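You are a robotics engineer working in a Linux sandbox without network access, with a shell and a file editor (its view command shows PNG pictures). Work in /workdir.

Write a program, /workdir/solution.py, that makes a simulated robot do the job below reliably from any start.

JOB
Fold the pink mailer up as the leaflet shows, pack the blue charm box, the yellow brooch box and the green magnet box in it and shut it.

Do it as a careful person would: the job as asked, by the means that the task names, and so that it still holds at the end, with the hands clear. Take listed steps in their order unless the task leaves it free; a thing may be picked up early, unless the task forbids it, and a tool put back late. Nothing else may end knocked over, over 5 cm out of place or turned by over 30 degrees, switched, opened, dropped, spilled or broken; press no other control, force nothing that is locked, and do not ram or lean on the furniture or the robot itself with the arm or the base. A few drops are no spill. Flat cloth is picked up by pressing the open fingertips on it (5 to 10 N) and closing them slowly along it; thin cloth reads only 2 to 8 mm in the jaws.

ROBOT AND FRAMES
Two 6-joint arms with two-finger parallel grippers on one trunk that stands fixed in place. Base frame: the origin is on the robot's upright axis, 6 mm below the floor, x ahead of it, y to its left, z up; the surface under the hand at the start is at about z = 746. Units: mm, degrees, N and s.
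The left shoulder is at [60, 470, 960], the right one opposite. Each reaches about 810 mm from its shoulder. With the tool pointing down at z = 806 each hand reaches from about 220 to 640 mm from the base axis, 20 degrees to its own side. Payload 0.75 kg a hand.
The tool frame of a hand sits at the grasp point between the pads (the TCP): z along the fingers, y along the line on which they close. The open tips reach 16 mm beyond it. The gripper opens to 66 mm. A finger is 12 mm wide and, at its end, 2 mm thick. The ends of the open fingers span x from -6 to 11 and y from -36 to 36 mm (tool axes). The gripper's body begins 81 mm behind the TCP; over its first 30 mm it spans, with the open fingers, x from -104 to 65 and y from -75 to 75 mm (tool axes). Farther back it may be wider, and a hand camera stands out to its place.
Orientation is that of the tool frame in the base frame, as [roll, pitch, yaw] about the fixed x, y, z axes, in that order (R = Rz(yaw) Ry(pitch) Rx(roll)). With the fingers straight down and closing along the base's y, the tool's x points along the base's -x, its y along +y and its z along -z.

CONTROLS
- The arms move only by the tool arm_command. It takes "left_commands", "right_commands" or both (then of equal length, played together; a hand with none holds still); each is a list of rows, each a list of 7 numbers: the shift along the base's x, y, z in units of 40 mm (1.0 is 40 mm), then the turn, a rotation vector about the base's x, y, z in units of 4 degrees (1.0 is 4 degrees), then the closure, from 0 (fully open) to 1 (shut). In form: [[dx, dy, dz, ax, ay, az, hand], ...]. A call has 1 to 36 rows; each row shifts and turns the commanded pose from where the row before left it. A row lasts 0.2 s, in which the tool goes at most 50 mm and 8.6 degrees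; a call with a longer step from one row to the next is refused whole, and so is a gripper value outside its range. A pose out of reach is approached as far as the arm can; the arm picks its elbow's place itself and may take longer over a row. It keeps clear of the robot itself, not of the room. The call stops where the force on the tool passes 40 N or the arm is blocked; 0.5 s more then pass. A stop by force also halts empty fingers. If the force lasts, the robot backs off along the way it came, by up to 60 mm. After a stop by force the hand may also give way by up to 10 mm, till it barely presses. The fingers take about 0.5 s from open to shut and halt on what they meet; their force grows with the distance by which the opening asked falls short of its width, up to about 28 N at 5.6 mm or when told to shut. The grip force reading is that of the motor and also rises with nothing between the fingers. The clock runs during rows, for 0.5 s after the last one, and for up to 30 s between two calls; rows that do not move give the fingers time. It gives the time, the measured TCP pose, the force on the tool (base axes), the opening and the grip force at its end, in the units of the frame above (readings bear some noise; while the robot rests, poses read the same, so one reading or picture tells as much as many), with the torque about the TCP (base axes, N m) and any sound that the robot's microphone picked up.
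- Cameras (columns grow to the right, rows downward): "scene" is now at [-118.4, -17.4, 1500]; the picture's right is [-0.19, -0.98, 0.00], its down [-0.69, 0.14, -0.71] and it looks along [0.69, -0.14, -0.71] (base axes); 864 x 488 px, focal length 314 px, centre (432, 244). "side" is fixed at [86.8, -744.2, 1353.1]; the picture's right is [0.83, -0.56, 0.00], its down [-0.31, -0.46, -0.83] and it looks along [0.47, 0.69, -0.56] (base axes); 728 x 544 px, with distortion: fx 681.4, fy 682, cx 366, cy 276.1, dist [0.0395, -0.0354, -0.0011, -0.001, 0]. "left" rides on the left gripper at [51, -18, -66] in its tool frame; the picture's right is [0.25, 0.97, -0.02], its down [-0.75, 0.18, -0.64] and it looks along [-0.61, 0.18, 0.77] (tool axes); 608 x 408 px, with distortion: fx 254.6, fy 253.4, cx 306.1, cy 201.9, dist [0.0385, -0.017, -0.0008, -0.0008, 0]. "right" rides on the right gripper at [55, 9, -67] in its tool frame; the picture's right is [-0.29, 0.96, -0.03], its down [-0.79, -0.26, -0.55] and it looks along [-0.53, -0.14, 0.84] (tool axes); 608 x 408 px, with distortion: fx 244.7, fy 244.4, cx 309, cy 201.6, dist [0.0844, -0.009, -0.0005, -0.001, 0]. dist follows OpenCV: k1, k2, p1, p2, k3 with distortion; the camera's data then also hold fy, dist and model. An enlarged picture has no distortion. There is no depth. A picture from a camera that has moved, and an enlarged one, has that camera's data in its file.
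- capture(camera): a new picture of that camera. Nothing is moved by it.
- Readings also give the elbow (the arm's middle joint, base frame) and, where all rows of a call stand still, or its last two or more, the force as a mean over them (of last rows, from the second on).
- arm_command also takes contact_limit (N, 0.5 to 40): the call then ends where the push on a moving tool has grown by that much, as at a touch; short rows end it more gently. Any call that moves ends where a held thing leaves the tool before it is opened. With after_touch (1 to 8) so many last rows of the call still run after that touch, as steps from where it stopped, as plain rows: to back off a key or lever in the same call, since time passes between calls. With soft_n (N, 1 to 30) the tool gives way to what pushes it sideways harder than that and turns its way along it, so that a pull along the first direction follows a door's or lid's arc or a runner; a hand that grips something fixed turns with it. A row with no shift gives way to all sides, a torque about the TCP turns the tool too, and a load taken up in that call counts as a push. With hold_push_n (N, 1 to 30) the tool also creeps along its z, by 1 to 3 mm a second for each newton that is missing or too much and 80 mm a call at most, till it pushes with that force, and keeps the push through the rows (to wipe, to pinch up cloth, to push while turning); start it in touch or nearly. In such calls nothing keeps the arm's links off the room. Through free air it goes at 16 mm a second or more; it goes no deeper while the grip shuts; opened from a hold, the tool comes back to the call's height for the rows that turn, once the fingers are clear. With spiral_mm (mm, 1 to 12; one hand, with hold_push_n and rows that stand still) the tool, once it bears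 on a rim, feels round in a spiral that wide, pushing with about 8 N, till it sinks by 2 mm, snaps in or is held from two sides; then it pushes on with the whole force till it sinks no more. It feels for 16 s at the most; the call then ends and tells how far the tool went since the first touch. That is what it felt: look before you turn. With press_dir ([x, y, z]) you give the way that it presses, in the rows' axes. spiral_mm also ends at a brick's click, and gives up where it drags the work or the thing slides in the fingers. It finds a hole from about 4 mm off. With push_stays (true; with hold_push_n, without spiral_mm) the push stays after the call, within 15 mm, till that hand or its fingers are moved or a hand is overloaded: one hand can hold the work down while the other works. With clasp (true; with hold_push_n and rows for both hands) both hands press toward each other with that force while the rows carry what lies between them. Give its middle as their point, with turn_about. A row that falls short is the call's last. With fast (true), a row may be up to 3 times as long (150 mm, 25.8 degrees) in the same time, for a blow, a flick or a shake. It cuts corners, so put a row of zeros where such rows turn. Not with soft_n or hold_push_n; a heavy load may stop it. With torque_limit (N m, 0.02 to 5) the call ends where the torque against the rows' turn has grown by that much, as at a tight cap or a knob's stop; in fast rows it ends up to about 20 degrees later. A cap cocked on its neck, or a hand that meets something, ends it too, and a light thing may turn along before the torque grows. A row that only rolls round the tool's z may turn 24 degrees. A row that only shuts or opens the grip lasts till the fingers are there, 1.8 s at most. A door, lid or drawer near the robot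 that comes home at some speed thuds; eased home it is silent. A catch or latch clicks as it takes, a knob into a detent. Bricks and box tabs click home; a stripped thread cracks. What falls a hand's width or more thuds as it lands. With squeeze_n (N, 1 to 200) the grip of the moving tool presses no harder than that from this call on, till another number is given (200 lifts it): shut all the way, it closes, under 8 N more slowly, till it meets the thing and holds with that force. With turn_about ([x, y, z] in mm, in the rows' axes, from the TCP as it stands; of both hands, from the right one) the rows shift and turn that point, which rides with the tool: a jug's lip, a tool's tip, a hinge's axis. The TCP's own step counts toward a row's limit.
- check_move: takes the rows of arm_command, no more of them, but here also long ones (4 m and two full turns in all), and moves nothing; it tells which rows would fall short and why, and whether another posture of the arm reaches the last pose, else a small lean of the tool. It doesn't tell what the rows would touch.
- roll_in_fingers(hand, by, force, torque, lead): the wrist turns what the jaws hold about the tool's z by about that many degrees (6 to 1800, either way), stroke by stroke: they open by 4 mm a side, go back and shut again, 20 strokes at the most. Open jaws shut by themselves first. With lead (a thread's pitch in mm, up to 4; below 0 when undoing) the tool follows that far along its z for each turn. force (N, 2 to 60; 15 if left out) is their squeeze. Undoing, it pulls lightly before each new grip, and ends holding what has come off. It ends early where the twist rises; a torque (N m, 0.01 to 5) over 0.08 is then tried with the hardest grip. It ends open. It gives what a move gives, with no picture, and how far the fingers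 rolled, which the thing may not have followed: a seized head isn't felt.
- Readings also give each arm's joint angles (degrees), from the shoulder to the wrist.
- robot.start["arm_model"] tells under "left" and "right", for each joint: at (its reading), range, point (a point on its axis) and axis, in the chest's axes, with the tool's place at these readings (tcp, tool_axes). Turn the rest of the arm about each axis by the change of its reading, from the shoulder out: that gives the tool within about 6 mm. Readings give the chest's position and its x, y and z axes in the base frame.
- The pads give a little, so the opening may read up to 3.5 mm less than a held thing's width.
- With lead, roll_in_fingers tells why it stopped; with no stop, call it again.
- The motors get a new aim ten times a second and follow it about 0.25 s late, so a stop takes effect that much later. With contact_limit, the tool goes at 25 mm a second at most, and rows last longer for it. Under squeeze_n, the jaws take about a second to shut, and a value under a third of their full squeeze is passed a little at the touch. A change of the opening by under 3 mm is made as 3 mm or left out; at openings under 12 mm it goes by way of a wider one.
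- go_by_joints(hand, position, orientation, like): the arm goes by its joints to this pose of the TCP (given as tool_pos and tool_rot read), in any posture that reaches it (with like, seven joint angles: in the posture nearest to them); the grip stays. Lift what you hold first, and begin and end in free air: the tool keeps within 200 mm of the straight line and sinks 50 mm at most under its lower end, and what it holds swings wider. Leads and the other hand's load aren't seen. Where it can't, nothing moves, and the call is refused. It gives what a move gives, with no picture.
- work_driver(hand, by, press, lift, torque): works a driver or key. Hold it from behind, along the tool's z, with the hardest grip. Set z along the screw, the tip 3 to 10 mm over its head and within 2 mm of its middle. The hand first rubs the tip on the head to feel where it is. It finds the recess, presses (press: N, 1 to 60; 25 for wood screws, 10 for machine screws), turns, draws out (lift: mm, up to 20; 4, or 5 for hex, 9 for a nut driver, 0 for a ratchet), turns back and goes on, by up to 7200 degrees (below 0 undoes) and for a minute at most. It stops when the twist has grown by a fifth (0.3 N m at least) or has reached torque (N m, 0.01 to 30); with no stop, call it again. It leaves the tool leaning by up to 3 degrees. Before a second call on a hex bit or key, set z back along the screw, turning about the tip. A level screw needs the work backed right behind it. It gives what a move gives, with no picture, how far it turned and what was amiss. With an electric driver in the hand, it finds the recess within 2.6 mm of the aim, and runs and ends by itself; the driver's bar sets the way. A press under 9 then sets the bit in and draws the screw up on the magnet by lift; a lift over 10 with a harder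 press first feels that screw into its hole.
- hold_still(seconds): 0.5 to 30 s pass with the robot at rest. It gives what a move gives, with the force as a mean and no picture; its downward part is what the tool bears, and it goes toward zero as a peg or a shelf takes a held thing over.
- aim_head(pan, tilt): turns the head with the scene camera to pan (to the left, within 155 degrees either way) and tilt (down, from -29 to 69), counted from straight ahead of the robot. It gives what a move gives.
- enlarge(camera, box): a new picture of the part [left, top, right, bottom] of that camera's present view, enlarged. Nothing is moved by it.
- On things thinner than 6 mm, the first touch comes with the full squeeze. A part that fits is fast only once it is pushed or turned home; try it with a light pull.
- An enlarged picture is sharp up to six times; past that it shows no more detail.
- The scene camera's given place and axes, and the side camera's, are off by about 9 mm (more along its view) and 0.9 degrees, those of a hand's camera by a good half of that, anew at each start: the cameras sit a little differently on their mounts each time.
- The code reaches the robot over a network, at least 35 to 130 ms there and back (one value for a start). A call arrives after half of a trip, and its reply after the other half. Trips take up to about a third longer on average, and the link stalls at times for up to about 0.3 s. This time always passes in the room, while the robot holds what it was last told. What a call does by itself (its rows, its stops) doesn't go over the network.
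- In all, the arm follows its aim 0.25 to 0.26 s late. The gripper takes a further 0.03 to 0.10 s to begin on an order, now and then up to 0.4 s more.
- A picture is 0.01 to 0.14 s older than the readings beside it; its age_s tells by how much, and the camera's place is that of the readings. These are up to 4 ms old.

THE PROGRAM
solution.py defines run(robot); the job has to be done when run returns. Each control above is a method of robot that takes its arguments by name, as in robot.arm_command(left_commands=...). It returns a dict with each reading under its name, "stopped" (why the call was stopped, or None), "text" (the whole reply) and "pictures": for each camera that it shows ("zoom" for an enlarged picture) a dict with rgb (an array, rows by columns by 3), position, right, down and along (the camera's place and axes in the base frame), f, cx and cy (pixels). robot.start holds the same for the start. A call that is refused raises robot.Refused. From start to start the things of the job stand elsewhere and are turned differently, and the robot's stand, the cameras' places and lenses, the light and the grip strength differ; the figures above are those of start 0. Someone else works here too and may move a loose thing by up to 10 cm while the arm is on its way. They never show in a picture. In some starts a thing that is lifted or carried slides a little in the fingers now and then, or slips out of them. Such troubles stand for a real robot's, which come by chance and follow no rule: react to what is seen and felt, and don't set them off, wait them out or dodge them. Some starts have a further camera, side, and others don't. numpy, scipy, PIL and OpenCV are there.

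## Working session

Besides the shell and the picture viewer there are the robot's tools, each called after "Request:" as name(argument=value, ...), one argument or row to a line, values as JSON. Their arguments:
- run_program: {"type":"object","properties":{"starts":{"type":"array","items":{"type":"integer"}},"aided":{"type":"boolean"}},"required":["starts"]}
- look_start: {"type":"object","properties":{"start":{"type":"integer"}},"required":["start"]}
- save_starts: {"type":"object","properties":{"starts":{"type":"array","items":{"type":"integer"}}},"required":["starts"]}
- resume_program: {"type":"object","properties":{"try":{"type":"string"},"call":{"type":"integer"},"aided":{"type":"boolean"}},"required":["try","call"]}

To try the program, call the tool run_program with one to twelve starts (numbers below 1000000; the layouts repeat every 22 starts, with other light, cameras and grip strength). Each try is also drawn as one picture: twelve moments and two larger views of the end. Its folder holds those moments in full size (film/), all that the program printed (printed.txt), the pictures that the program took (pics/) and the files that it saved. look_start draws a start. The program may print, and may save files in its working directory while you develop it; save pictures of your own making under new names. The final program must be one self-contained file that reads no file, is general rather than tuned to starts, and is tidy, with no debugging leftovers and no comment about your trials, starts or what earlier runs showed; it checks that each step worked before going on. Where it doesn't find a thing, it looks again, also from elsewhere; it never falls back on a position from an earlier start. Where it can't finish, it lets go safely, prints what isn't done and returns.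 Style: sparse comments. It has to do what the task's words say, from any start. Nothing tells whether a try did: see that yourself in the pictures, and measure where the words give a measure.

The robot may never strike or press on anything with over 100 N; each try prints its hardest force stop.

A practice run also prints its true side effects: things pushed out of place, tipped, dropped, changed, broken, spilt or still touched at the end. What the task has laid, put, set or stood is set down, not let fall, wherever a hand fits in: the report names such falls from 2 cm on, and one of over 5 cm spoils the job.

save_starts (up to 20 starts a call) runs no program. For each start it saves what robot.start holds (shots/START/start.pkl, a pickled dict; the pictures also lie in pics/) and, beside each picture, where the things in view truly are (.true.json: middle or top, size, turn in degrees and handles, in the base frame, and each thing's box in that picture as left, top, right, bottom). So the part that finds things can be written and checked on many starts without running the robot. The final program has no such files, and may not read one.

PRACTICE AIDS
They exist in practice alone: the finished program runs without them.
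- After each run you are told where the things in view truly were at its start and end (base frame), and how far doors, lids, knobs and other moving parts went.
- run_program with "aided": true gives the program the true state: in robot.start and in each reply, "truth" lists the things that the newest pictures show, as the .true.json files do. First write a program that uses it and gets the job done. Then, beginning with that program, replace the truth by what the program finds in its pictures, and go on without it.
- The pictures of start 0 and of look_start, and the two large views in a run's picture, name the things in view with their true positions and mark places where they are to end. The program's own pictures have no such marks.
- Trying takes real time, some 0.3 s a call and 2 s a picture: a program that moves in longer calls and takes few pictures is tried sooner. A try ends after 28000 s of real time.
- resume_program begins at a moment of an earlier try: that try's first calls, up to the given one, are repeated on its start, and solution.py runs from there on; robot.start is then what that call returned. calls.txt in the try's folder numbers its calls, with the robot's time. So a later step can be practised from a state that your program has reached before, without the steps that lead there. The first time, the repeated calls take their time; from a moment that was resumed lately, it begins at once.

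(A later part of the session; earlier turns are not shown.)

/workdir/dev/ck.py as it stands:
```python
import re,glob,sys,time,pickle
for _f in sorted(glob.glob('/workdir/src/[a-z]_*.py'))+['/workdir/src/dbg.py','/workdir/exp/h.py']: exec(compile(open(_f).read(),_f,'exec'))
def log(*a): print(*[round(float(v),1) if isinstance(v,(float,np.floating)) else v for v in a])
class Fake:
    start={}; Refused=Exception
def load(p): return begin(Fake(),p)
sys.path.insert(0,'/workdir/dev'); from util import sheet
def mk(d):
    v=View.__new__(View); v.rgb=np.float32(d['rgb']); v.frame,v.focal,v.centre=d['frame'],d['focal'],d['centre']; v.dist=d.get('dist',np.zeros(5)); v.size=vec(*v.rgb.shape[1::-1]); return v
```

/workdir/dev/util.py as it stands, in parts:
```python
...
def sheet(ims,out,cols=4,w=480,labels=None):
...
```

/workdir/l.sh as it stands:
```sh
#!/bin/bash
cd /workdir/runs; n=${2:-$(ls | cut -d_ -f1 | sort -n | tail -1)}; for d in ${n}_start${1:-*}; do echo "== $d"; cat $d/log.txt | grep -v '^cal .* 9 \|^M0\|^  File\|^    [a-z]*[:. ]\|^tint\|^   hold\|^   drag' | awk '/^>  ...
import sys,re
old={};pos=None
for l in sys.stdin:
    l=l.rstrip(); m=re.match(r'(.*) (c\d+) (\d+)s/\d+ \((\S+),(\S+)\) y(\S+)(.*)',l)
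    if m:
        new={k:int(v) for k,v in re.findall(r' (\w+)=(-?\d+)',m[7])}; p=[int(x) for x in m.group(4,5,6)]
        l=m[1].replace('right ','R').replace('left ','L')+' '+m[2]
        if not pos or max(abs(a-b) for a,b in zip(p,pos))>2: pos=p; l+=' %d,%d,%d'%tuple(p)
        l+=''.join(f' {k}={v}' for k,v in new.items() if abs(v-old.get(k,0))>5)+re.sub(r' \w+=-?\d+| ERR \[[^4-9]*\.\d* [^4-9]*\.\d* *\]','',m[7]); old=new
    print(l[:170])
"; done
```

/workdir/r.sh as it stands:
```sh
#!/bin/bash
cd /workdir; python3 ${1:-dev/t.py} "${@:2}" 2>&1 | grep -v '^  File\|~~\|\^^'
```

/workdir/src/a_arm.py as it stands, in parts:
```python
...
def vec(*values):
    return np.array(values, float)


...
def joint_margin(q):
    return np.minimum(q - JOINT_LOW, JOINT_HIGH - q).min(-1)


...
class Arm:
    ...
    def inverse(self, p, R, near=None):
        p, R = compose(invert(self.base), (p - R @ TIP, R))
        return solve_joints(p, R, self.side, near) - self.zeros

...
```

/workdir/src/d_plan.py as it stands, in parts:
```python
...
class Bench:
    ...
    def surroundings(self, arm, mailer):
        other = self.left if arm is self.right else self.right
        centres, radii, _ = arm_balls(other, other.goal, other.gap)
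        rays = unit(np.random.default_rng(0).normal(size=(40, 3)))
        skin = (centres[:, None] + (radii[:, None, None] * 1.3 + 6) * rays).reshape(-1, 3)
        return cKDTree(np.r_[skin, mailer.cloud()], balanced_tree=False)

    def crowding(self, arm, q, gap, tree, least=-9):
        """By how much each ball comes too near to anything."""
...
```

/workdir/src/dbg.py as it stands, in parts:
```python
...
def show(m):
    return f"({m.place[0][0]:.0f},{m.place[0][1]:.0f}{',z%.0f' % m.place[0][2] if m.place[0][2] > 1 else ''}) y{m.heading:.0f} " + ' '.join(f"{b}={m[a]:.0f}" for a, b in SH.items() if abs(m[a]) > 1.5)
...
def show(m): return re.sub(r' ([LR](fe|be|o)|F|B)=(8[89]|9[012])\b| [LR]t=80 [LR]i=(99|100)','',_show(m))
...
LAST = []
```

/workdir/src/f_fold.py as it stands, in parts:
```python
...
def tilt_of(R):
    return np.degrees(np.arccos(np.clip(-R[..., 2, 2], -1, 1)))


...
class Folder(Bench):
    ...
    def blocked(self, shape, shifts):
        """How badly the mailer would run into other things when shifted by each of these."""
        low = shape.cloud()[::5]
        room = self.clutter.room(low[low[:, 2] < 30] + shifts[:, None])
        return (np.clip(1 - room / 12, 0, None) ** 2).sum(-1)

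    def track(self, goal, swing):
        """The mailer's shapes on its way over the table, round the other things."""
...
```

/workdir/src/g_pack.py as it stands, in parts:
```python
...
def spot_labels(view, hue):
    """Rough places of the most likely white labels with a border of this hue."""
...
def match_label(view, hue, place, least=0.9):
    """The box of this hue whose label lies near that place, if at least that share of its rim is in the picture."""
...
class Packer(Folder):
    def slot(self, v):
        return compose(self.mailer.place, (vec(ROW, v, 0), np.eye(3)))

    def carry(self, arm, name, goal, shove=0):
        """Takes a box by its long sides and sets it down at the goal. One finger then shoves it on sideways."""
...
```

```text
truly, at the end (base frame, mm): pink mailer middle [395.0, -145.0, 736.0], turned 103.0 degrees; blue charm box middle [404.0, -196.0, 747.0], turned -167.0 degrees; pink mailer inside top [391.0, -146.0, 738.0], turned 103.0 degrees; yellow brooch box middle [392.0, -147.0, 747.0], turned -167.0 degrees; green magnet box middle [381.0, -97.0, 747.0], turned -167.0 degrees; pink mailer left wall top middle [415.0, -233.0, 800.0], turned to 80.1 degrees (shut 90.0, open 0.0); pink mailer left back ear middle [385.0, -240.0, 766.0], turned to 89.5 degrees (shut 90.0, open 0.0); pink doll bodice middle [525.0, 363.0, 760.0], turned -93.0 degrees; pink mailer left outer wall middle [416.0, -237.0, 768.0], turned to 89.6 degrees (shut 90.0, open 0.0); teal t-shirt middle [516.0, -625.0, 756.0], its own corners (two of the hem, then the upper outer ends) [[465.0, -645.0, 738.0], [520.0, -619.0, 737.0], [545.0, -689.0, 736.0], [479.0, -508.0, 736.0]], the middle of its top edge [564.0, -593.0, 737.0], 22% lying open; pink mailer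 left lid wing middle [412.0, -226.0, 774.0], turned to 89.1 degrees (shut 90.0, open 0.0); pink mailer left inner wall middle [414.0, -230.0, 770.0], turned to 99.2 degrees (shut 90.0, open 0.0); round doll plinth middle [577.0, 478.0, 795.0], turned -93.0 degrees; pink mailer left front ear middle [446.0, -226.0, 767.0], turned to 89.5 degrees (shut 90.0, open 0.0); apple doll arm middle [508.0, 286.0, 756.0], turned -93.0 degrees; plain doll arm middle [583.0, 368.0, 753.0], turned -93.0 degrees
truly, parts that move: pink mailer lid turns from 90 (shut) to 0 (open) degrees: -0 at the start, -83.2 to 91.5 on the way, 91.5 at the end; pink mailer back wall turns from 90 (shut) to 0 (open) degrees: -0 at the start, -0.4 to 92.4 on the way, 90.9 at the end; pink mailer right lid wing turns from 90 (shut) to 0 (open) degrees: 0 at the start, -7.4 to 149 on the way, 89 at the end; pink mailer right back ear turns from 90 (shut) to 0 (open) degrees: 0 at the start, -77 to 155.9 on the way, 89.5 at the end; pink mailer tuck flap turns from 90 (shut) to 0 (open) degrees: -0 at the start, -29.9 to 118.8 on the way, 88.1 at the end; pink mailer left lid wing turns from 90 (shut) to 0 (open) degrees: 0 at the start, 0 to 147.5 on the way, 89.1 at the end; pink mailer left back ear turns from 90 (shut) to 0 (open) degrees: 0 at the start, -77.4 to 152.6 on the way, 89.5 at the end; pink mailer right outer wall turns from 90 (shut) to 0 (open) degrees: -0 at the start, -0.1 to 90.4 on the way, 89.6 at the end
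The mailer is folded, packed and shut.

start 72: the program ran to its end; ended at 1407 s after 542 calls; force stops 0; side effects: none; picture: runs/090_start72/film.png
truly, at the start (base frame, mm): pink mailer middle [410.0, -276.0, 751.0], turned -31.0 degrees; blue charm box middle [426.0, 77.0, 763.0], turned 74.0 degrees; pink mailer inside top [413.0, -272.0, 752.0], turned -31.0 degrees; yellow brooch box middle [506.0, 64.0, 763.0], turned 4.0 degrees; green magnet box middle [361.0, 48.0, 763.0], turned 92.0 degrees; pink mailer front wall middle [365.0, -351.0, 751.0], turned to 0.0 degrees (shut 90.0, open 0.0); white order tray middle [426.0, 68.0, 755.0], turned -76.0 degrees; pink mailer right outer wall middle [517.0, -341.0, 751.0], turned to -0.0 degrees (shut 90.0, open 0.0); pink mailer right front ear middle [464.0, -409.0, 751.0], turned to -0.0 degrees (shut 90.0, open 0.0); pink mailer back wall middle [456.0, -200.0, 751.0], turned to -0.0 degrees (shut 90.0, open 0.0); pink mailer right wall top middle [547.0, -359.0, 751.0], turned to 0.0 degrees (shut 90.0, open 0.0); pink mailer right back ear middle [554.0, -261.0, 751.0], turned to 0.0 degrees (shut 90.0, open 0.0); pink mailer left lid wing middle [411.0, -72.0, 751.0], turned to 0.0 degrees (shut 90.0, open 0.0); pink mailer left front ear middle [267.0, -290.0, 751.0], turned to -0.0 degrees (shut 90.0, open 0.0); pink mailer left outer wall middle [304.0, -211.0, 751.0], turned to -0.0 degrees (shut 90.0, open 0.0); pink mailer right inner wall middle [576.0, -376.0, 751.0], turned to 0.0 degrees (shut 90.0, open 0.0)
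truly, at the end (base frame, mm): pink mailer middle [411.0, -148.0, 751.0], turned 105.0 degrees; blue charm box middle [388.0, -97.0, 762.0], turned 13.0 degrees; pink mailer inside top [407.0, -149.0, 752.0], turned 105.0 degrees; yellow brooch box middle [402.0, -150.0, 762.0], turned 15.0 degrees; green magnet box middle [414.0, -202.0, 762.0], turned 16.0 degrees; pink mailer left wall top middle [433.0, -236.0, 815.0], turned to 80.2 degrees (shut 90.0, open 0.0); pink mailer left back ear middle [403.0, -243.0, 781.0], turned to 89.5 degrees (shut 90.0, open 0.0); pink mailer left outer wall middle [434.0, -239.0, 783.0], turned to 89.6 degrees (shut 90.0, open 0.0); pink doll bodice middle [555.0, 364.0, 776.0], turned -89.0 degrees; pink mailer left lid wing middle [430.0, -228.0, 789.0], turned to 89.1 degrees (shut 90.0, open 0.0); pink mailer left inner wall middle [432.0, -232.0, 784.0], turned to 99.0 degrees (shut 90.0, open 0.0); round doll plinth middle [600.0, 487.0, 808.0], turned -89.0 degrees; pink mailer left front ear middle [464.0, -227.0, 781.0], turned to 89.5 degrees (shut 90.0, open 0.0); apple doll arm middle [543.0, 283.0, 772.0], turned -89.0 degrees; pink mailer back wall middle [356.0, -162.0, 783.0], turned to 90.9 degrees (shut 90.0, open 0.0); pink mailer lid middle [410.0, -148.0, 812.0], turned to 91.4 degrees (shut 90.0, open 0.0)
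truly, parts that move: pink mailer front wall turns from 90 (shut) to 0 (open) degrees: 0 at the start, -0.1 to 152.1 on the way, 89.4 at the end; pink mailer right outer wall turns from 90 (shut) to 0 (open) degrees: -0 at the start, -0 to 90.4 on the way, 89.6 at the end; pink mailer right front ear turns from 90 (shut) to 0 (open) degrees: -0 at the start, -42.9 to 151.4 on the way, 89.5 at the end; pink mailer back wall turns from 90 (shut) to 0 (open) degrees: -0 at the start, -0.3 to 92.2 on the way, 90.9 at the end; pink mailer right wall top turns from 90 (shut) to 0 (open) degrees: 0 at the start, -0.3 to 96.7 on the way, 94.5 at the end; pink mailer right back ear turns from 90 (shut) to 0 (open) degrees: 0 at the start, -63.5 to 154.4 on the way, 89.5 at the end; pink mailer left lid wing turns from 90 (shut) to 0 (open) degrees: 0 at the start, 0 to 149 on the way, 89.1 at the end; pink mailer left front ear turns from 90 (shut) to 0 (open) degrees: -0 at the start, -42.9 to 149.9 on the way, 89.5 at the end
The mailer is folded, packed and shut.
```

```bash
cd /workdir; cat > dev/t.py <<'E'
from ck import *
def lastpic(s,cam): return sorted(glob.glob(f'/workdir/runs/090_start{s}/pics/*_{cam}.png'))[-1]
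b69=sorted(glob.glob('/workdir/runs/090_start69/b*.pkl'))[-8:]; b68=sorted(glob.glob('/workdir/runs/090_start68/b*.pkl'))[-8:]
L=lambda p: pickle.load(open(p,'rb'))
r86=sorted(glob.glob(f'/workdir/runs/090_start86/pics/*_right.png'))
sheet([lastpic(81,'left'),lastpic(83,'left'),r86[-1],L(b69[0])['rgb'],L(b68[2])['rgb'],L(b68[7])['rgb']],'/tmp/a.png',3,520)
np.set_printoptions(precision=2)
for fs,h in ((b69,54),(b68,111)):
  for f in fs:
    v=mk(L(f))
    for pl in spot_labels(v,h)[:2]:
        LAST.clear(); match_label(v,h,pl); 
        if LAST and LAST[2]>.4: print(f[-12:],pl[0][:2],vec(*LAST))
E
./r.sh
```

```text
t69/b554.pkl [469.  44.] [470.07  48.66   0.56  -0.1    0.     0.     0.11  -0.13  -0.02]
t69/b558.pkl [455.5 -41.5] [456.49 -43.43   0.42  -0.23   0.     0.     0.06  -0.27   0.04]
t68/b638.pkl [455.5 306.5] [455.16 308.51   0.54  -0.08   0.     0.     0.22  -0.28  -0.06]
t68/b639.pkl [452.5 317. ] [454.79 324.71   0.75  -0.2    0.     0.     0.11  -0.29  -0.09]
t68/b643.pkl [457.  306.5] [453.48 306.69   0.44  -0.02   0.     0.     0.26  -0.24  -0.04]
```

View /tmp/a.png

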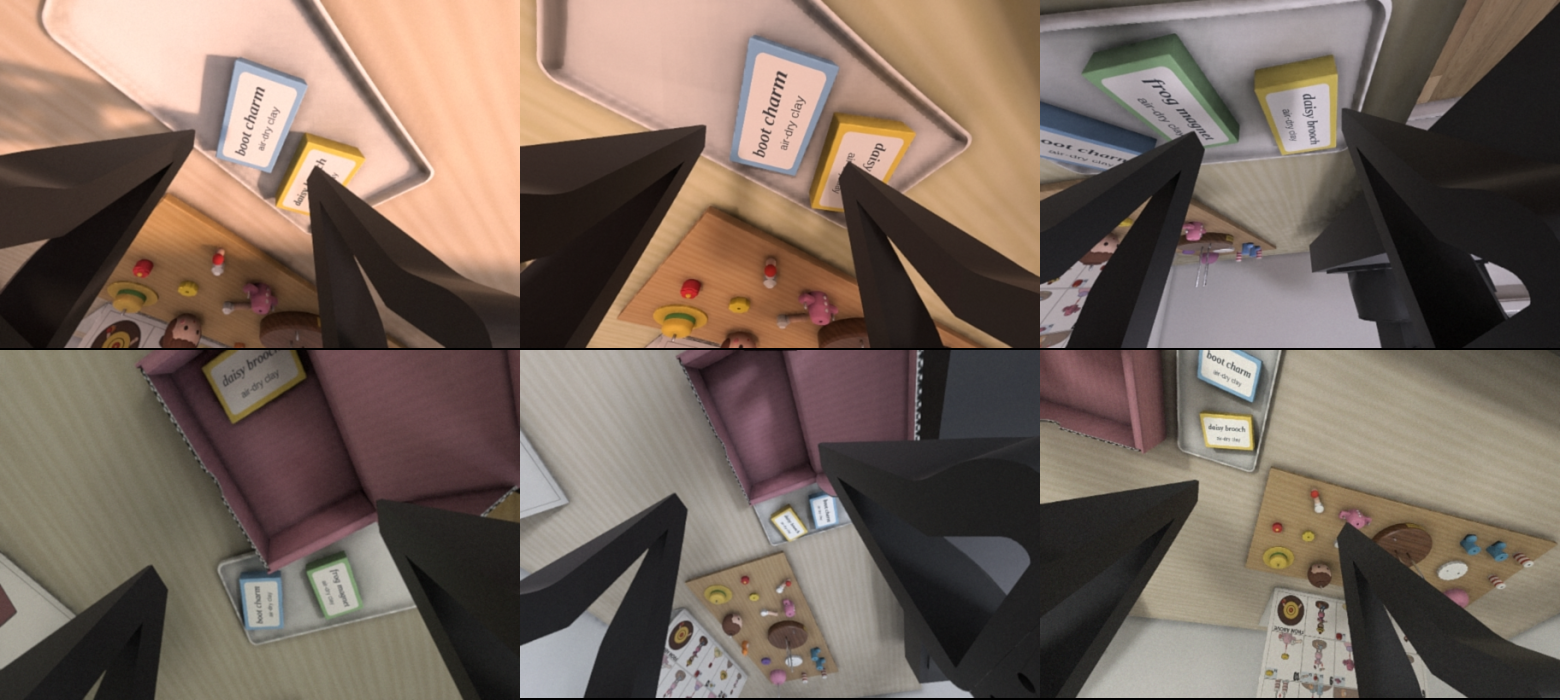

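```bash
cd /workdir && ./l.sh 87 090 | sed -n '/look for boxes/,$p' | grep -v seen | cut -c1-110; ./l.sh 86 090 | sed -n '/look for boxes/,$p' | cut -c1-110 | head -14;  ./l.sh 66 090 | sed -n '/prise Linner/,$p' | cut -c1-120; ./l.sh 70 090 | sed -n '/prise Rinner/,$p' | cut -c1-150 | head -14
```

```text
look for boxes c465 401,-151,-167
   boxes [ -42 -355  -47   42] [ -46 -280   -1   42] [ -39 -208   40   42]
look for boxes c470
   boxes [ -43 -355  -47   42] [ -46 -280   -1   42] [ -50 -210   17   42]
hand yellow brooch box over c489
   boxes [ -43 -355  -47   42] [ -46 -280   -1   42] [ -42 -212   17   42]
hand yellow brooch box over c508
   boxes [ -43 -355  -47   42] [ -46 -280   -1   42] [ -34 -215  -87   42]
hand yellow brooch box over c527
   travel short [9 9 0] 0 35
   boxes [ -43 -355  -47   42] [ -46 -280   -1   42] [ 6 49 -5 42]
pack yellow brooch box c546
   boxes [ -43 -355  -47   42] [ -45 -219   32   42] [ 6 49 -5 42]
hand green magnet box over c565
   boxes [ -43 -354  -47   42] [ -43 -220   62   42] [ 6 49 -5 42]
hand green magnet box over c584
   boxes [ -43 -354  -47   42] [ -44 -219   62   42] [ 6 49 -5 42]
hand green magnet box over c603
   boxes [ -43 -354  -47   42] [ -45 -220   62   42] [ 6 49 -5 42]
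hand green magnet box over c622
   boxes [ -43 -354  -47   42] [ -46 -221   62   42] [ 6 49 -5 42]
hand green magnet box over c641
   boxes [ -43 -354  -47   42] [ -52 -217   47   42] [ 6 49 -5 42]
hand green magnet box over c660
TROUBLE could not hand the green magnet box over
look for boxes c444 387,-92,180 ag 0.81 0.80
   boxes [ -12 -280  -38   46] [  66 -238  -73   46] [ 126 -219  -75   46]
look for boxes c449 ag 0.82 0.81
TROUBLE the yellow brooch box has moved
pack yellow brooch box c456 387,-92,-180 ag 0.82 0.88
TROUBLE the yellow brooch box has moved
pack yellow brooch box c463 ag 0.80 0.85
TROUBLE the yellow brooch box has moved
pack yellow brooch box c470 ag 0.82 0.83
TROUBLE the yellow brooch box has moved
pack yellow brooch box c477 ag 0.80 0.88
TROUBLE the yellow brooch box has moved
pack yellow brooch box c484 ag 0.82 0.89
TROUBLE the yellow brooch box has moved
prise Linner wall c231 391,-204,4
  place left side 49.38 [ 405. -160.    0.] -168.0
 c243 403,-161,-168 tuck=-3 Lw=-3
  place left side 32.49 [ 403.2 -161.2    0. ] -168.0
prise Linner wall c250
prise Linner wall c271 Li=14
fold Lback ear c283 406,-160,-168 Lbe=30 ag 0.82 0.93
fold Lback ear c295 Lbe=93 ag 0.82 0.93
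fold Lfront ear c307 ag 0.80 0.93
raise Louter wall c319 Lo=50
   ! 324 ['stopped in row 8 (right hand): the held thing left the tool; the commanded pose is now the measured one']
   stop [-0.4, 1.3, 0.9] [1.7, 0.7, -0.3]
   ! 325 ['heard: click, click']
roll Linner wall in c333 Lt=75
roll Linner wall in c346
roll Linner wall in c359
roll Linner wall in c372
roll Linner wall in c385 ag 0.81 0.94
roll Linner wall in c398 Lt=81 Li=8
TROUBLE could not roll the left inner wall in
prise Rinner wall c223 343,-199,-14 B=87 Ri=14
  place right side 140.23 [ 343.2 -199.4    0. ] -13.5
fold Rback ear c230
fold Rback ear c242 Rbe=11
   plan r 10@-103 10@-103:225[2/26 fing(396,-340,91)] 10@-119 10@-169 10@146 10@100 11@135 12@163
fold Rback ear c254 tuck=-3 Rbe=93
fold Rfront ear c267
raise Router wall c279 B=87 Ro=49 Rt=9 Ri=10
   ! 285 ['stopped in row 8 (right hand): the held thing left the tool; the commanded pose is now the measured one']
   stop [-3.8, 3.1, 2.8] [-1.0, 0.7, -0.3]
roll Rinner wall in c294 Ri=90
TROUBLE the mailer cannot be made out
TROUBLE the mailer cannot be made out
TROUBLE the mailer cannot be made out
```

```bash
cd /workdir && ./l.sh 69 090 | grep -v '^   stop\|^   ! ' | sed -n '1,/not between/p' | cut -c1-120; for s in 83 86 87 68 69 70; do awk -v s=$s '/^> /{l=$0} /gripped/{g++} /^> /{g=0} /^   ! .*passed its limit/{print s, l, g, substr($0,1,32)}' runs/090_start$s/log.txt; done
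```

```text
== 090_start69
 c28 407,-226,-14
  place front wall -19.97 [ 406.8 -225.6    0. ] -13.85
 c49
prise front wall c56
TROUBLE the right arm was stopped in row 6 (right hand): the force on the tool passed its limit at 40 N (the readings ar
prise front wall c90 405,-221,-13 F=10
  place front wall -26.01 [ 404.7 -221.     0. ] -13.03
raise front wall c97
raise front wall c109 416,-222,-10 F=62
crease front wall c122 Lfe=-13 Rfe=-13
  place back wall -9.93 [ 415.2 -222.5    0. ] -9.28
prise lid c143 Rw=19
fold back wall c159 408,-223,-11 B=85 lid=-45 Lbe=-32 Rbe=-31 Rw=2
  place right side -10.12 [ 408.4 -222.8    0. ] -10.78
prise Rinner wall c180 Ri=13
fold Rback ear c192 Rbe=15
fold Rback ear c205 Rbe=93
fold Rfront ear c218
raise Router wall c230 Ro=50
roll Rinner wall in c241
prise Linner wall c245 408,-220,-10
  place left side 67.54 [ 405. -160.    0.] -168.0
 c257 404,-160,-168
  place left side 22.48 [ 403.9 -160.4    0. ] -168.0
prise Linner wall c264
fold Lback ear c276 409,-159,-168 tuck=9 Lbe=32 Lw=8 ag 0.79 0.95
prise Linner wall c298 Li=16 ag 0.78 0.95
fold Lback ear c310 ag 0.82 0.97
fold Lfront ear c322 405,-158,-168 ag 0.78 0.96
raise Louter wall c334 408,-159,-168 Lo=49 ag 0.83 0.89
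roll Linner wall in c345 ag 0.82 0.95
  place lid's flaps 32.91 [ 405.7 -156.7    0. ] -167.4
fold Llid wing c357 405,-156,-167 tuck=-12 Lw=87
fold Rlid wing c369 lid=-41 Rw=91 ag 0.84 0.94
fold tuck flap c381 tuck=60
look for boxes c385 402,-153,-167
   boxes [-162 -172   50   46] [ -88 -217   68   46] [ -15 -249   65   46]
look for boxes c389 ag 0.89 0.83
   seen [ 0.9 -1.3  0. ] [72.6 47.1 19.5] [72.3 46.9 19.5]
TROUBLE the mailer has moved
hand yellow brooch box over c405 400,-163,-168
   seen [ 2.4 -1.2  0. ] [68.8 44.6 18.5] [72.3 46.9 19.5]
TROUBLE the yellow brooch box is not between the fingers
83 > fold the back wall 0    ! 186 ['stopped in row 17 (ri
86 > prise the front wall 2    ! 91 ['stopped in row 7 (righ
87 > prise the front wall 2    ! 81 ['stopped in row 5 (righ
68 > prise the front wall 1    ! 81 ['stopped in row 6 (righ
68 > fold the back wall 0    ! 206 ['stopped in row 17 (ri
68 > prise the right inner wall 1    ! 275 ['stopped in row 6 (rig
69 > prise the front wall 2    ! 81 ['stopped in row 6 (righ
70 > prise the front wall 2    ! 98 ['stopped in row 6 (righ
70 > prise the right inner wall 1    ! 215 ['stopped in row 6 (rig
```

```bash
cd /workdir && ./l.sh 69 090 | sed -n '/hand yellow brooch box over c405/,$p' | cut -c1-100 | head -12; grep -n 'boxes \[' runs/090_start69/log.txt | head -4; ./l.sh 79 090 | grep 'place\|boxes \[\|hand \|pack \|^ c' | cut -c1-90; cat > dev/t.py <<'E'
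from ck import *
P=sorted(glob.glob('/workdir/runs/090_start69/pics/*.png')); P=[p for p in P if 388<int(os.path.basename(p)[:3])<424]
print([os.path.basename(p)[:-4] for p in P])
sheet(P[:20],'/tmp/a.png',5,330,[os.path.basename(p) for p in P])
E
./r.sh
```

```text
hand yellow brooch box over c405 400,-163,-168
   seen [ 2.4 -1.2  0. ] [68.8 44.6 18.5] [72.3 46.9 19.5]
   ! 411 ['stopped in row 6 (left hand): the held thing left the tool; the commanded pose is now the
   stop [1.6, -1.6, 0.4] [0.4, 0.7, 0.1]
TROUBLE the yellow brooch box is not between the fingers
hand yellow brooch box over c416
   seen [ 2.2 -1.   0. ] [68.8 44.6 18.5] [72.3 46.9 19.5]
   boxes [ -99 -148   64   46] [ -16 -171   83   46] [  89 -157   78   46]
hand yellow brooch box over c436 ag 0.89 0.83
   seen [-4.3  4.2  0. ] [76.9 49.8 20.7] [72.3 46.9 19.5]
TROUBLE the yellow brooch box cannot be found
pack yellow brooch box c465
84:   boxes [-162 -172   50   46] [ -88 -217   68   46] [ -15 -249   65   46]
100:   boxes [ -99 -148   64   46] [ -16 -171   83   46] [  89 -157   78   46]
 c29 361,-436,38
  place front wall 21.39 [ 400. -345.    0.] 22.0
 c38 396,-352,23
  place front wall -16.51 [ 396.2 -351.9    0. ] 22.75
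 c59
  place back wall 28.02 [ 400. -205.    0.] -30.0
 c140 399,-209,-30
  place back wall -10.56 [ 399.4 -209.     0. ] -30.18
  place right side 37.5 [ 420. -270.    0.] -11.0
 c214 419,-268,-11 B=87
  place right side 7.5 [ 419.  -268.5    0. ] -10.83
  place left side 35.22 [ 415. -205.    0.] -162.0
 c330 414,-205,-161
  place left side 39.2 [ 414.4 -205.3    0. ] -161.43
  place lid's flaps 64.18 [ 400. -215.    0.] -174.0
 c433 400,-214,-174
  place lid's flaps 34.02 [ 400.  -214.5    0. ] -174.0
   boxes [-103 -411  -25   40] [ -76 -258  -22   40] [ -89 -330   50   40]
   boxes [-103 -411  -25   40] [ 121 -164   79   40] [ -89 -330   50   40]
hand green magnet box over c504
   boxes [-103 -411  -25   40] [ 4 48 -3 40] [ -89 -330   50   40]
pack green magnet box c523
   boxes [-103 -411  -25   40] [ 4 48 -3 40] [ 121 -162   80   40]
hand yellow brooch box over c542
   boxes [-103 -411  -25   40] [ 4 48 -3 40] [  2 -47   0  40]
pack yellow brooch box c561
   boxes [ 122 -165   79   40] [ 4 48 -3 40] [  2 -47   0  40]
hand blue charm box over c580
   boxes [ 1  1  0 40] [ 3 52 -3 40] [  1 -49   0  40]
pack blue charm box c598 406,-208,-170
  place shutting 16.93 [ 400. -200.    0.] 180.0
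   boxes [ 0  1  0 40] [ 3 52 -3 40] [  0 -49   0  40]
  place shutting -13.07 [ 398.4 -200.7    0. ] 180.0
['395_zoom', '396_zoom', '408_zoom', '409_zoom', '420_zoom', '421_zoom']
```

View /tmp/a.png

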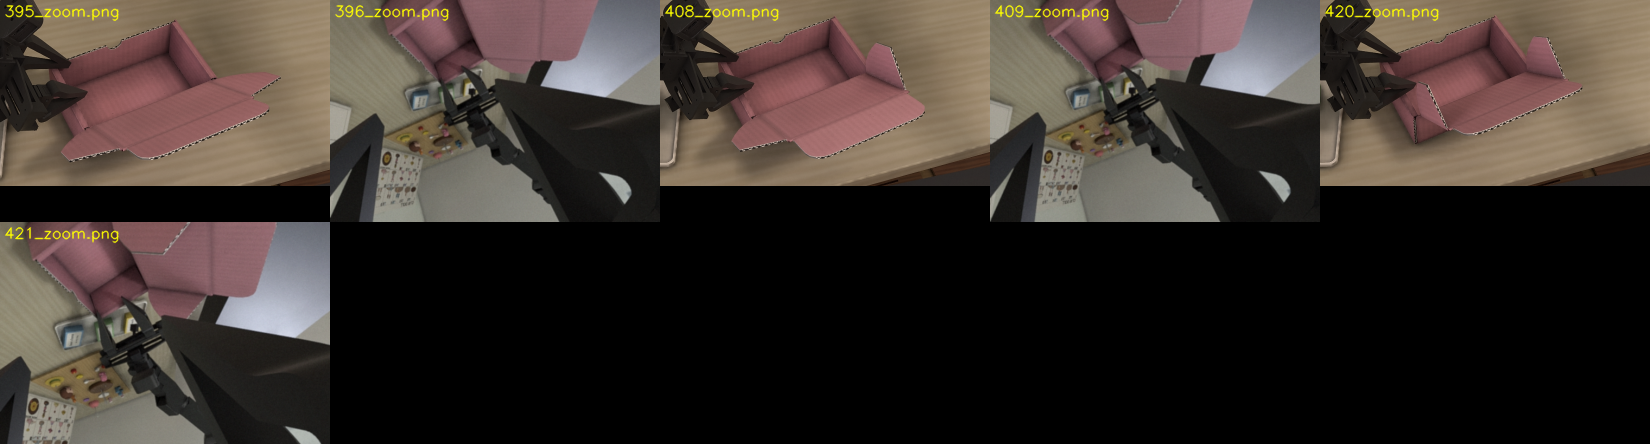

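```bash
cd /workdir && cat > dev/pp.py <<'E'
from ck import *
d,a,b=sys.argv[1],int(sys.argv[2]),int(sys.argv[3])
P=sorted(glob.glob(f'/workdir/runs/{d}/pics/*.png')); P=[p for p in P if a<=int(os.path.basename(p)[:3])<=b]
sheet(P[:20],'/tmp/a.png',int(sys.argv[4]),1600//int(sys.argv[4]),[os.path.basename(p) for p in P]); print(len(P))
E
./r.sh dev/pp.py 090_start69 428 478 5; grep -c . runs/090_start69/calls.txt; sed -n '389,436p' runs/090_start69/calls.txt | awk '{printf "%s:%s:%s ", $1,$2,substr($4,1,3)}'
```

```text
16
563
389:1054.9:enl 390:1063.4:arm 391:1067.8:arm 392:1067.9:cap 393:1069.8:arm 394:1071.8:arm 395:1077.6:arm 396:1080.0:arm 397:1082.2:arm 398:1082.3:enl 399:1084.8:arm 400:1087.4:arm 401:1089.4:arm 402:1091.5:arm 403:1094.3:arm 404:1094.4:enl 405:1094.5:enl 406:1096.9:arm 407:1097.0:cap 408:1098.9:arm 409:1100.9:arm 410:1103.1:arm 411:1105.3:arm 412:1106.6:arm 413:1107.8:arm 414:1109.8:arm 415:1109.9:enl 416:1110.0:enl 417:1112.5:arm 418:1112.6:cap 419:1114.5:arm 420:1116.5:arm 421:1118.5:arm 422:1120.9:arm 423:1123.2:arm 424:1123.3:enl 425:1124.9:arm 426:1127.3:arm 427:1129.5:arm 428:1131.2:arm 429:1132.6:arm 430:1135.4:arm 431:1138.0:arm 432:1138.1:enl 433:1138.3:enl 434:1143.7:arm 435:1143.8:enl 436:1147.8:enl 
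```

View /tmp/a.png

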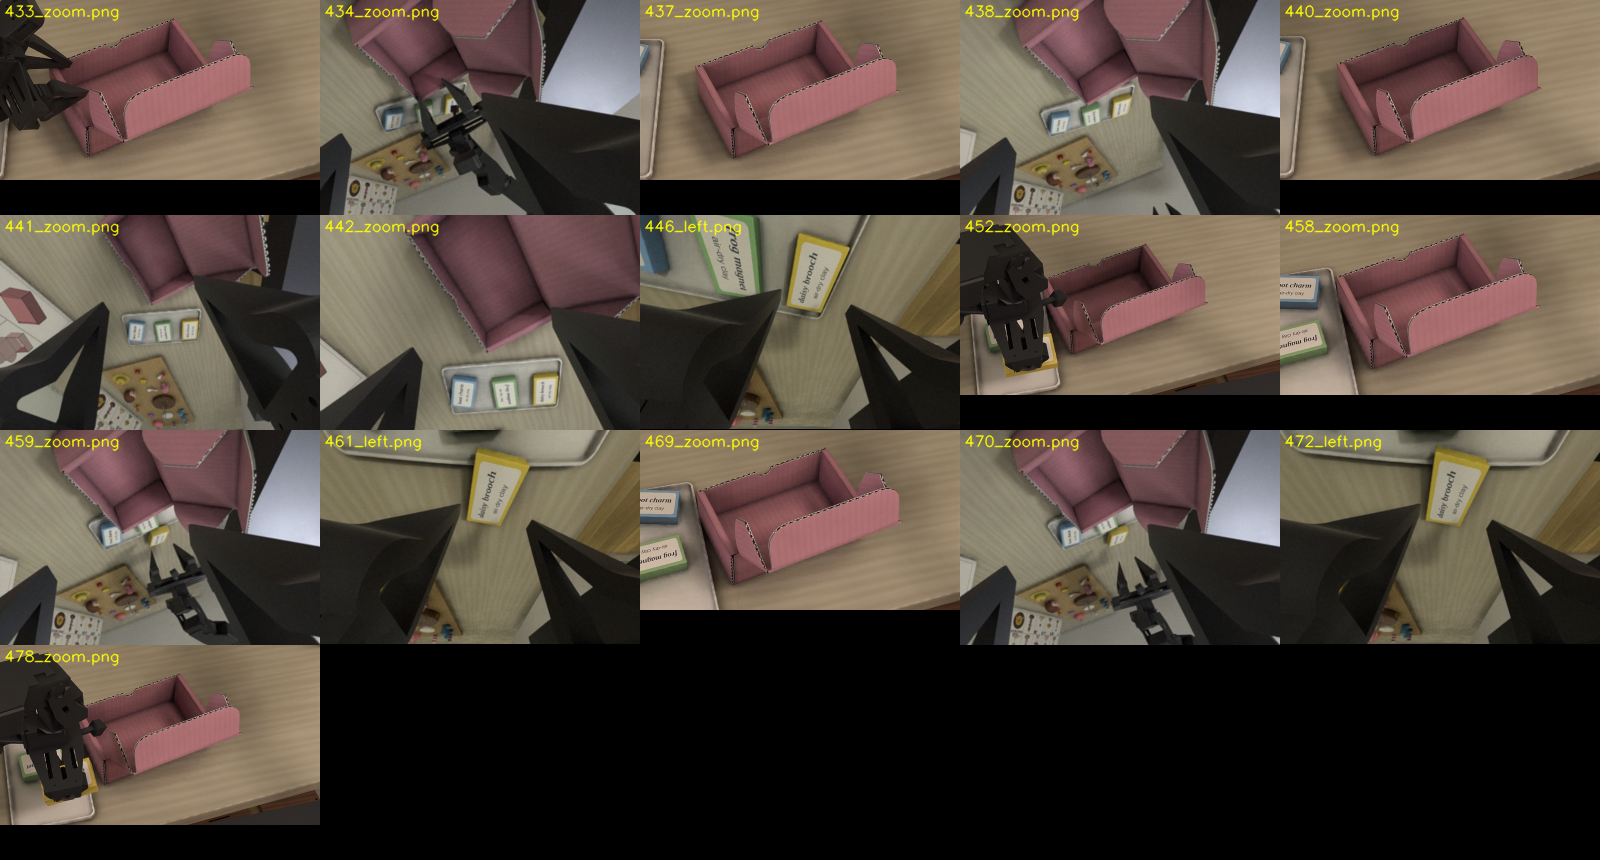

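```bash
cd /workdir && ./l.sh 79 090 | sed -n '2,14p' | cut -c1-100; cat > dev/t.py <<'E'
from ck import *
for s in (55,57,61):
    T=pickle.load(open(sorted(glob.glob(f'/workdir/runs/089_start{s}/b*.pkl'))[0],'rb'))['T']; print([(T[n]['centre'][2],T[n]['size']) for n in ('white order tray','blue charm box')],T['pink mailer']['centre'][2])
V=lambda d,n,k: pickle.load(open(f'/workdir/runs/{d}/v{n:03d}.pkl','rb'))['views'][k]['rgb']
ns=[int(f[-7:-4]) for f in sorted(glob.glob('/workdir/runs/090_start79/v*.pkl'))]; print(ns[:28])
sel=[n for n in ns if n in (38,140,214,330)]+[ns[ns.index(140)-1],ns[ns.index(330)-1]]; sel.sort()
sheet([V('090_start79',n,1) for n in sel]+[V('090_start70',n,k) for k in (0,1) for n in (267,279,294)],'/tmp/a.png',3,520,sel+[267,279,294]*2)
E
./r.sh
```

```text
 c29 361,-436,38
  place front wall 21.39 [ 400. -345.    0.] 22.0
 c38 396,-352,23
  place front wall -16.51 [ 396.2 -351.9    0. ] 22.75
 c59
prise front wall c66
prise front wall c99 400,-350,24 F=14
raise front wall c111 403,-350,24 F=73
crease front wall c124 Lfe=-17 Rfe=-17
  place back wall 28.02 [ 400. -205.    0.] -30.0
prise lid c128 398,-343,24
 c140 399,-209,-30
  place back wall -10.56 [ 399.4 -209.     0. ] -30.18
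[(746.0, [125.0, 253.0, 12.0]), (753.0, [71.0, 46.0, 17.0])] 742.0
[(756.0, [113.0, 251.0, 13.0]), (762.0, [63.0, 41.0, 17.0])] 751.0
[(750.0, [111.0, 234.0, 13.0]), (757.0, [71.0, 46.0, 19.0])] 745.0
[29, 38, 59, 66, 99, 111, 124, 128, 140, 147, 168, 184, 198, 202, 214, 221, 242, 254, 266, 278, 291, 303, 314, 318, 330, 337, 349, 370]
```

View /tmp/a.png

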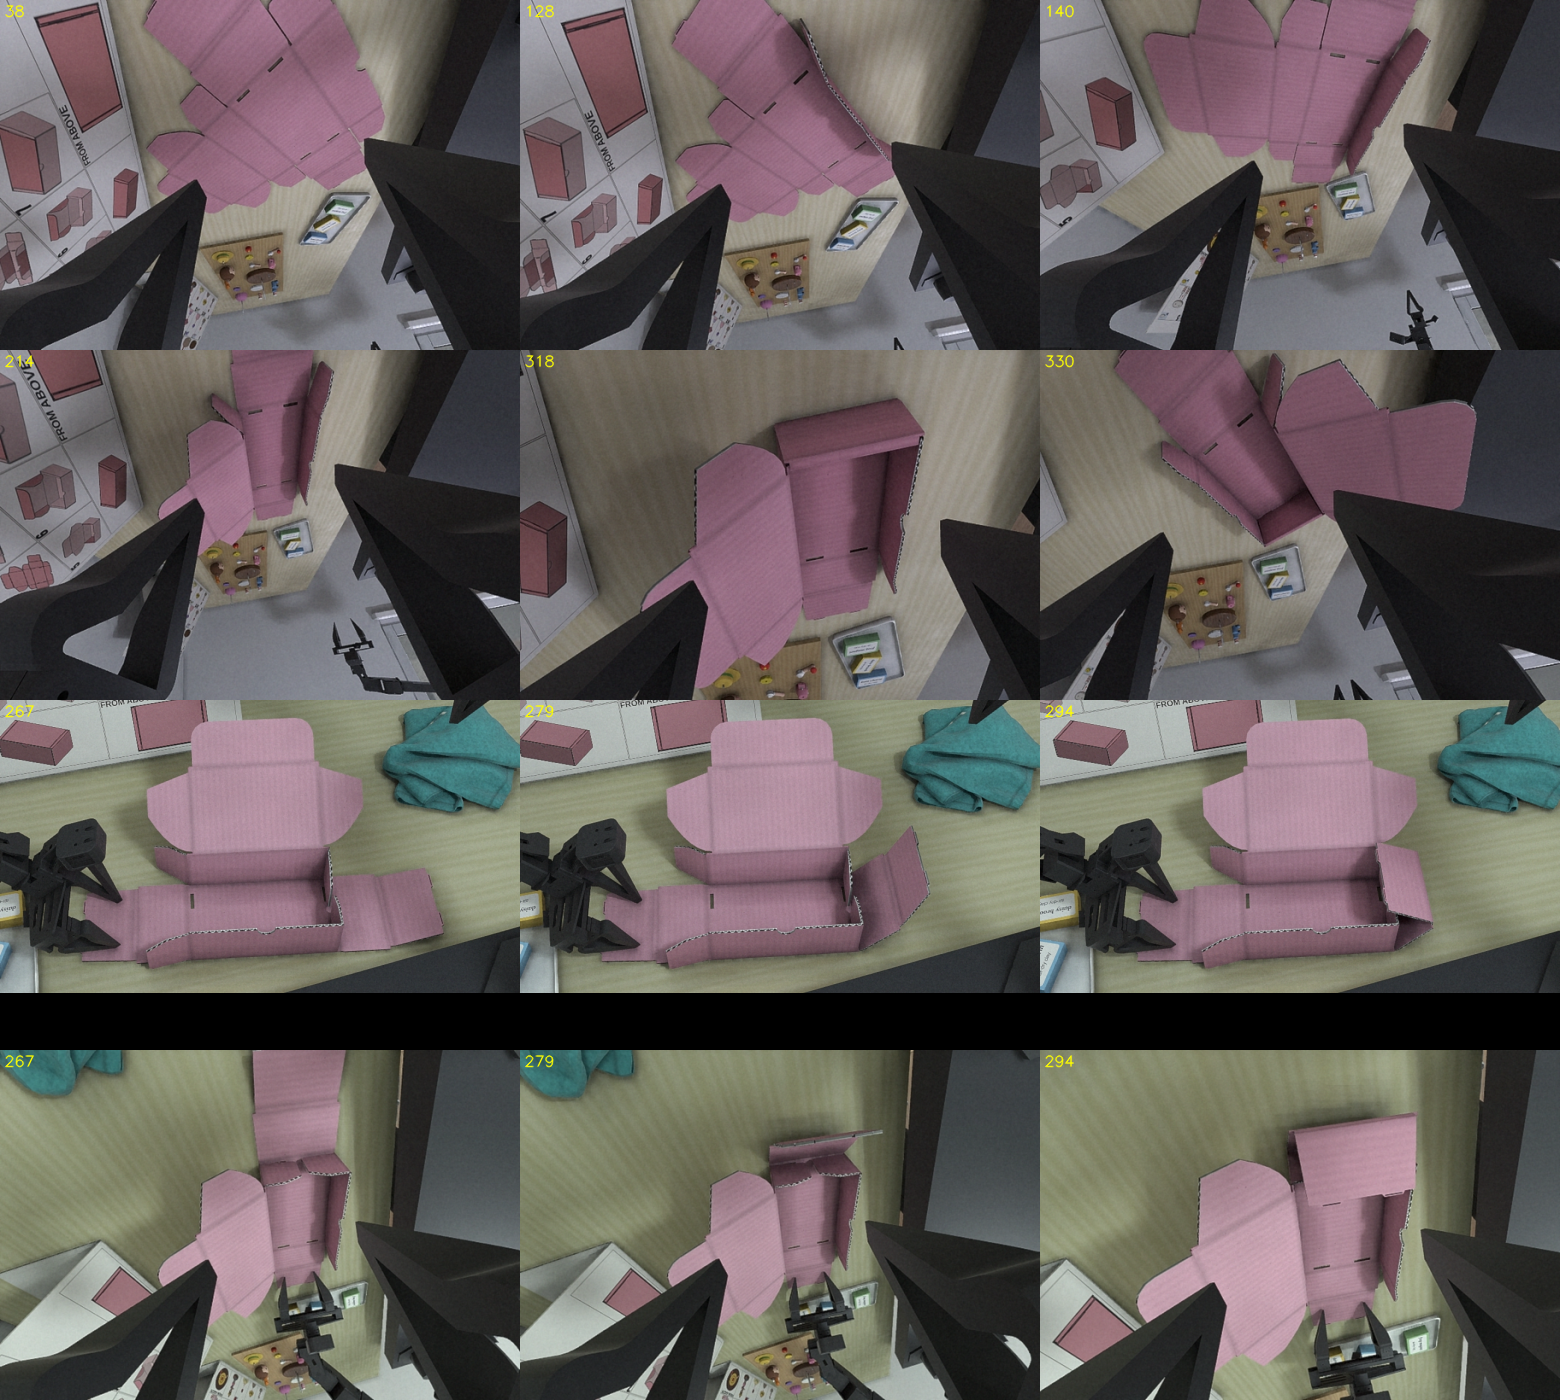

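```bash
cd /workdir && cat > dev/t.py <<'E'
from ck import *
import ck,sim
j=load('090_start79/c128'); t=time.time()
for m in j.track(vec(400,-205,0),-54): print(show(m)[:18],j.blocked(m,np.zeros((1,3))),end='; ')
print(time.time()-t)
for c in ('090_start87/c584','090_start87/c565'):
  j=load(c); print(j.items['green magnet box'].place[0])
  def choose(arm,keys):
    q=np.array([arm.inverse(k.p,k.R) for k in keys]); m=joint_margin(q); n=q.shape[1]
    sh=np.array([j.crowding(arm,q[t],k.gap,j.surroundings(arm,k.mailer)).max(-1) for t,k in enumerate(keys)])
    jumps=np.abs(np.diff(q,axis=0)).max((0,2))
    ok=np.flatnonzero(m.min(0)>0); ok=ok[np.argsort(sh[:,ok].max(0))][:4]
    print(n,(m[:3].min(0)>0).sum(),(m[3:].min(0)>0).sum())
    for i in ok: print(i,tilt_of(keys[0].R[i]).round(),sh[:,i].round(),m[:,i].round(),jumps[i].round())
    yield 0
  j.choose=choose; t=time.time(); next(j.carry(j.right,'green magnet box',j.slot(-28),-21))
E
./r.sh
```

```text
(398,-343) y24 tuc [0.58]; (369,-353) y17 tuc [0.16]; (349,-354) y9 tuck [0.]; (339,-344) y1 tuck [0.4]; (329,-344) y-7 tuc [0.28]; (340,-344) y-14 tu [4.31]; (360,-295) y-22 tu [1.35]; (400,-205) y-30 tu [0.41]; 0.23867034912109375
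[395.21  73.3    0.  ]
156 54 78
17 14.0 [0. 0. 0. 0. 4. 0. 0. 0.] [ 9.  1.  2. 25. 16. 21. 21. 31.] 131.0
43 16.0 [0. 0. 0. 0. 4. 0. 0. 0.] [ 8.  4.  7. 25. 16. 21. 21. 31.] 136.0
68 22.0 [0. 7. 0. 0. 6. 5. 5. 0.] [13.  5.  8. 20. 11. 16. 16. 26.] 125.0
16 21.0 [9. 6. 0. 0. 6. 5. 5. 0.] [16.  7. 11. 20. 11. 16. 16. 26.] 129.0
[398.02  72.39   0.  ]
156 50 78
17 14.0 [0. 0. 0. 0. 4. 0. 0. 0.] [ 5.  1.  3. 25. 16. 21. 21. 31.] 194.0
16 21.0 [0. 0. 0. 0. 6. 5. 5. 0.] [ 8.  8.  7. 20. 11. 16. 16. 26.] 190.0
42 22.0 [0. 0. 0. 0. 6. 5. 5. 0.] [14.  5.  9. 20. 11. 16. 16. 26.] 185.0
15 28.0 [ 0.  0.  0.  0. 12. 12. 17.  0.] [15. 11. 12. 13.  5. 10. 10. 20.] 185.0
```

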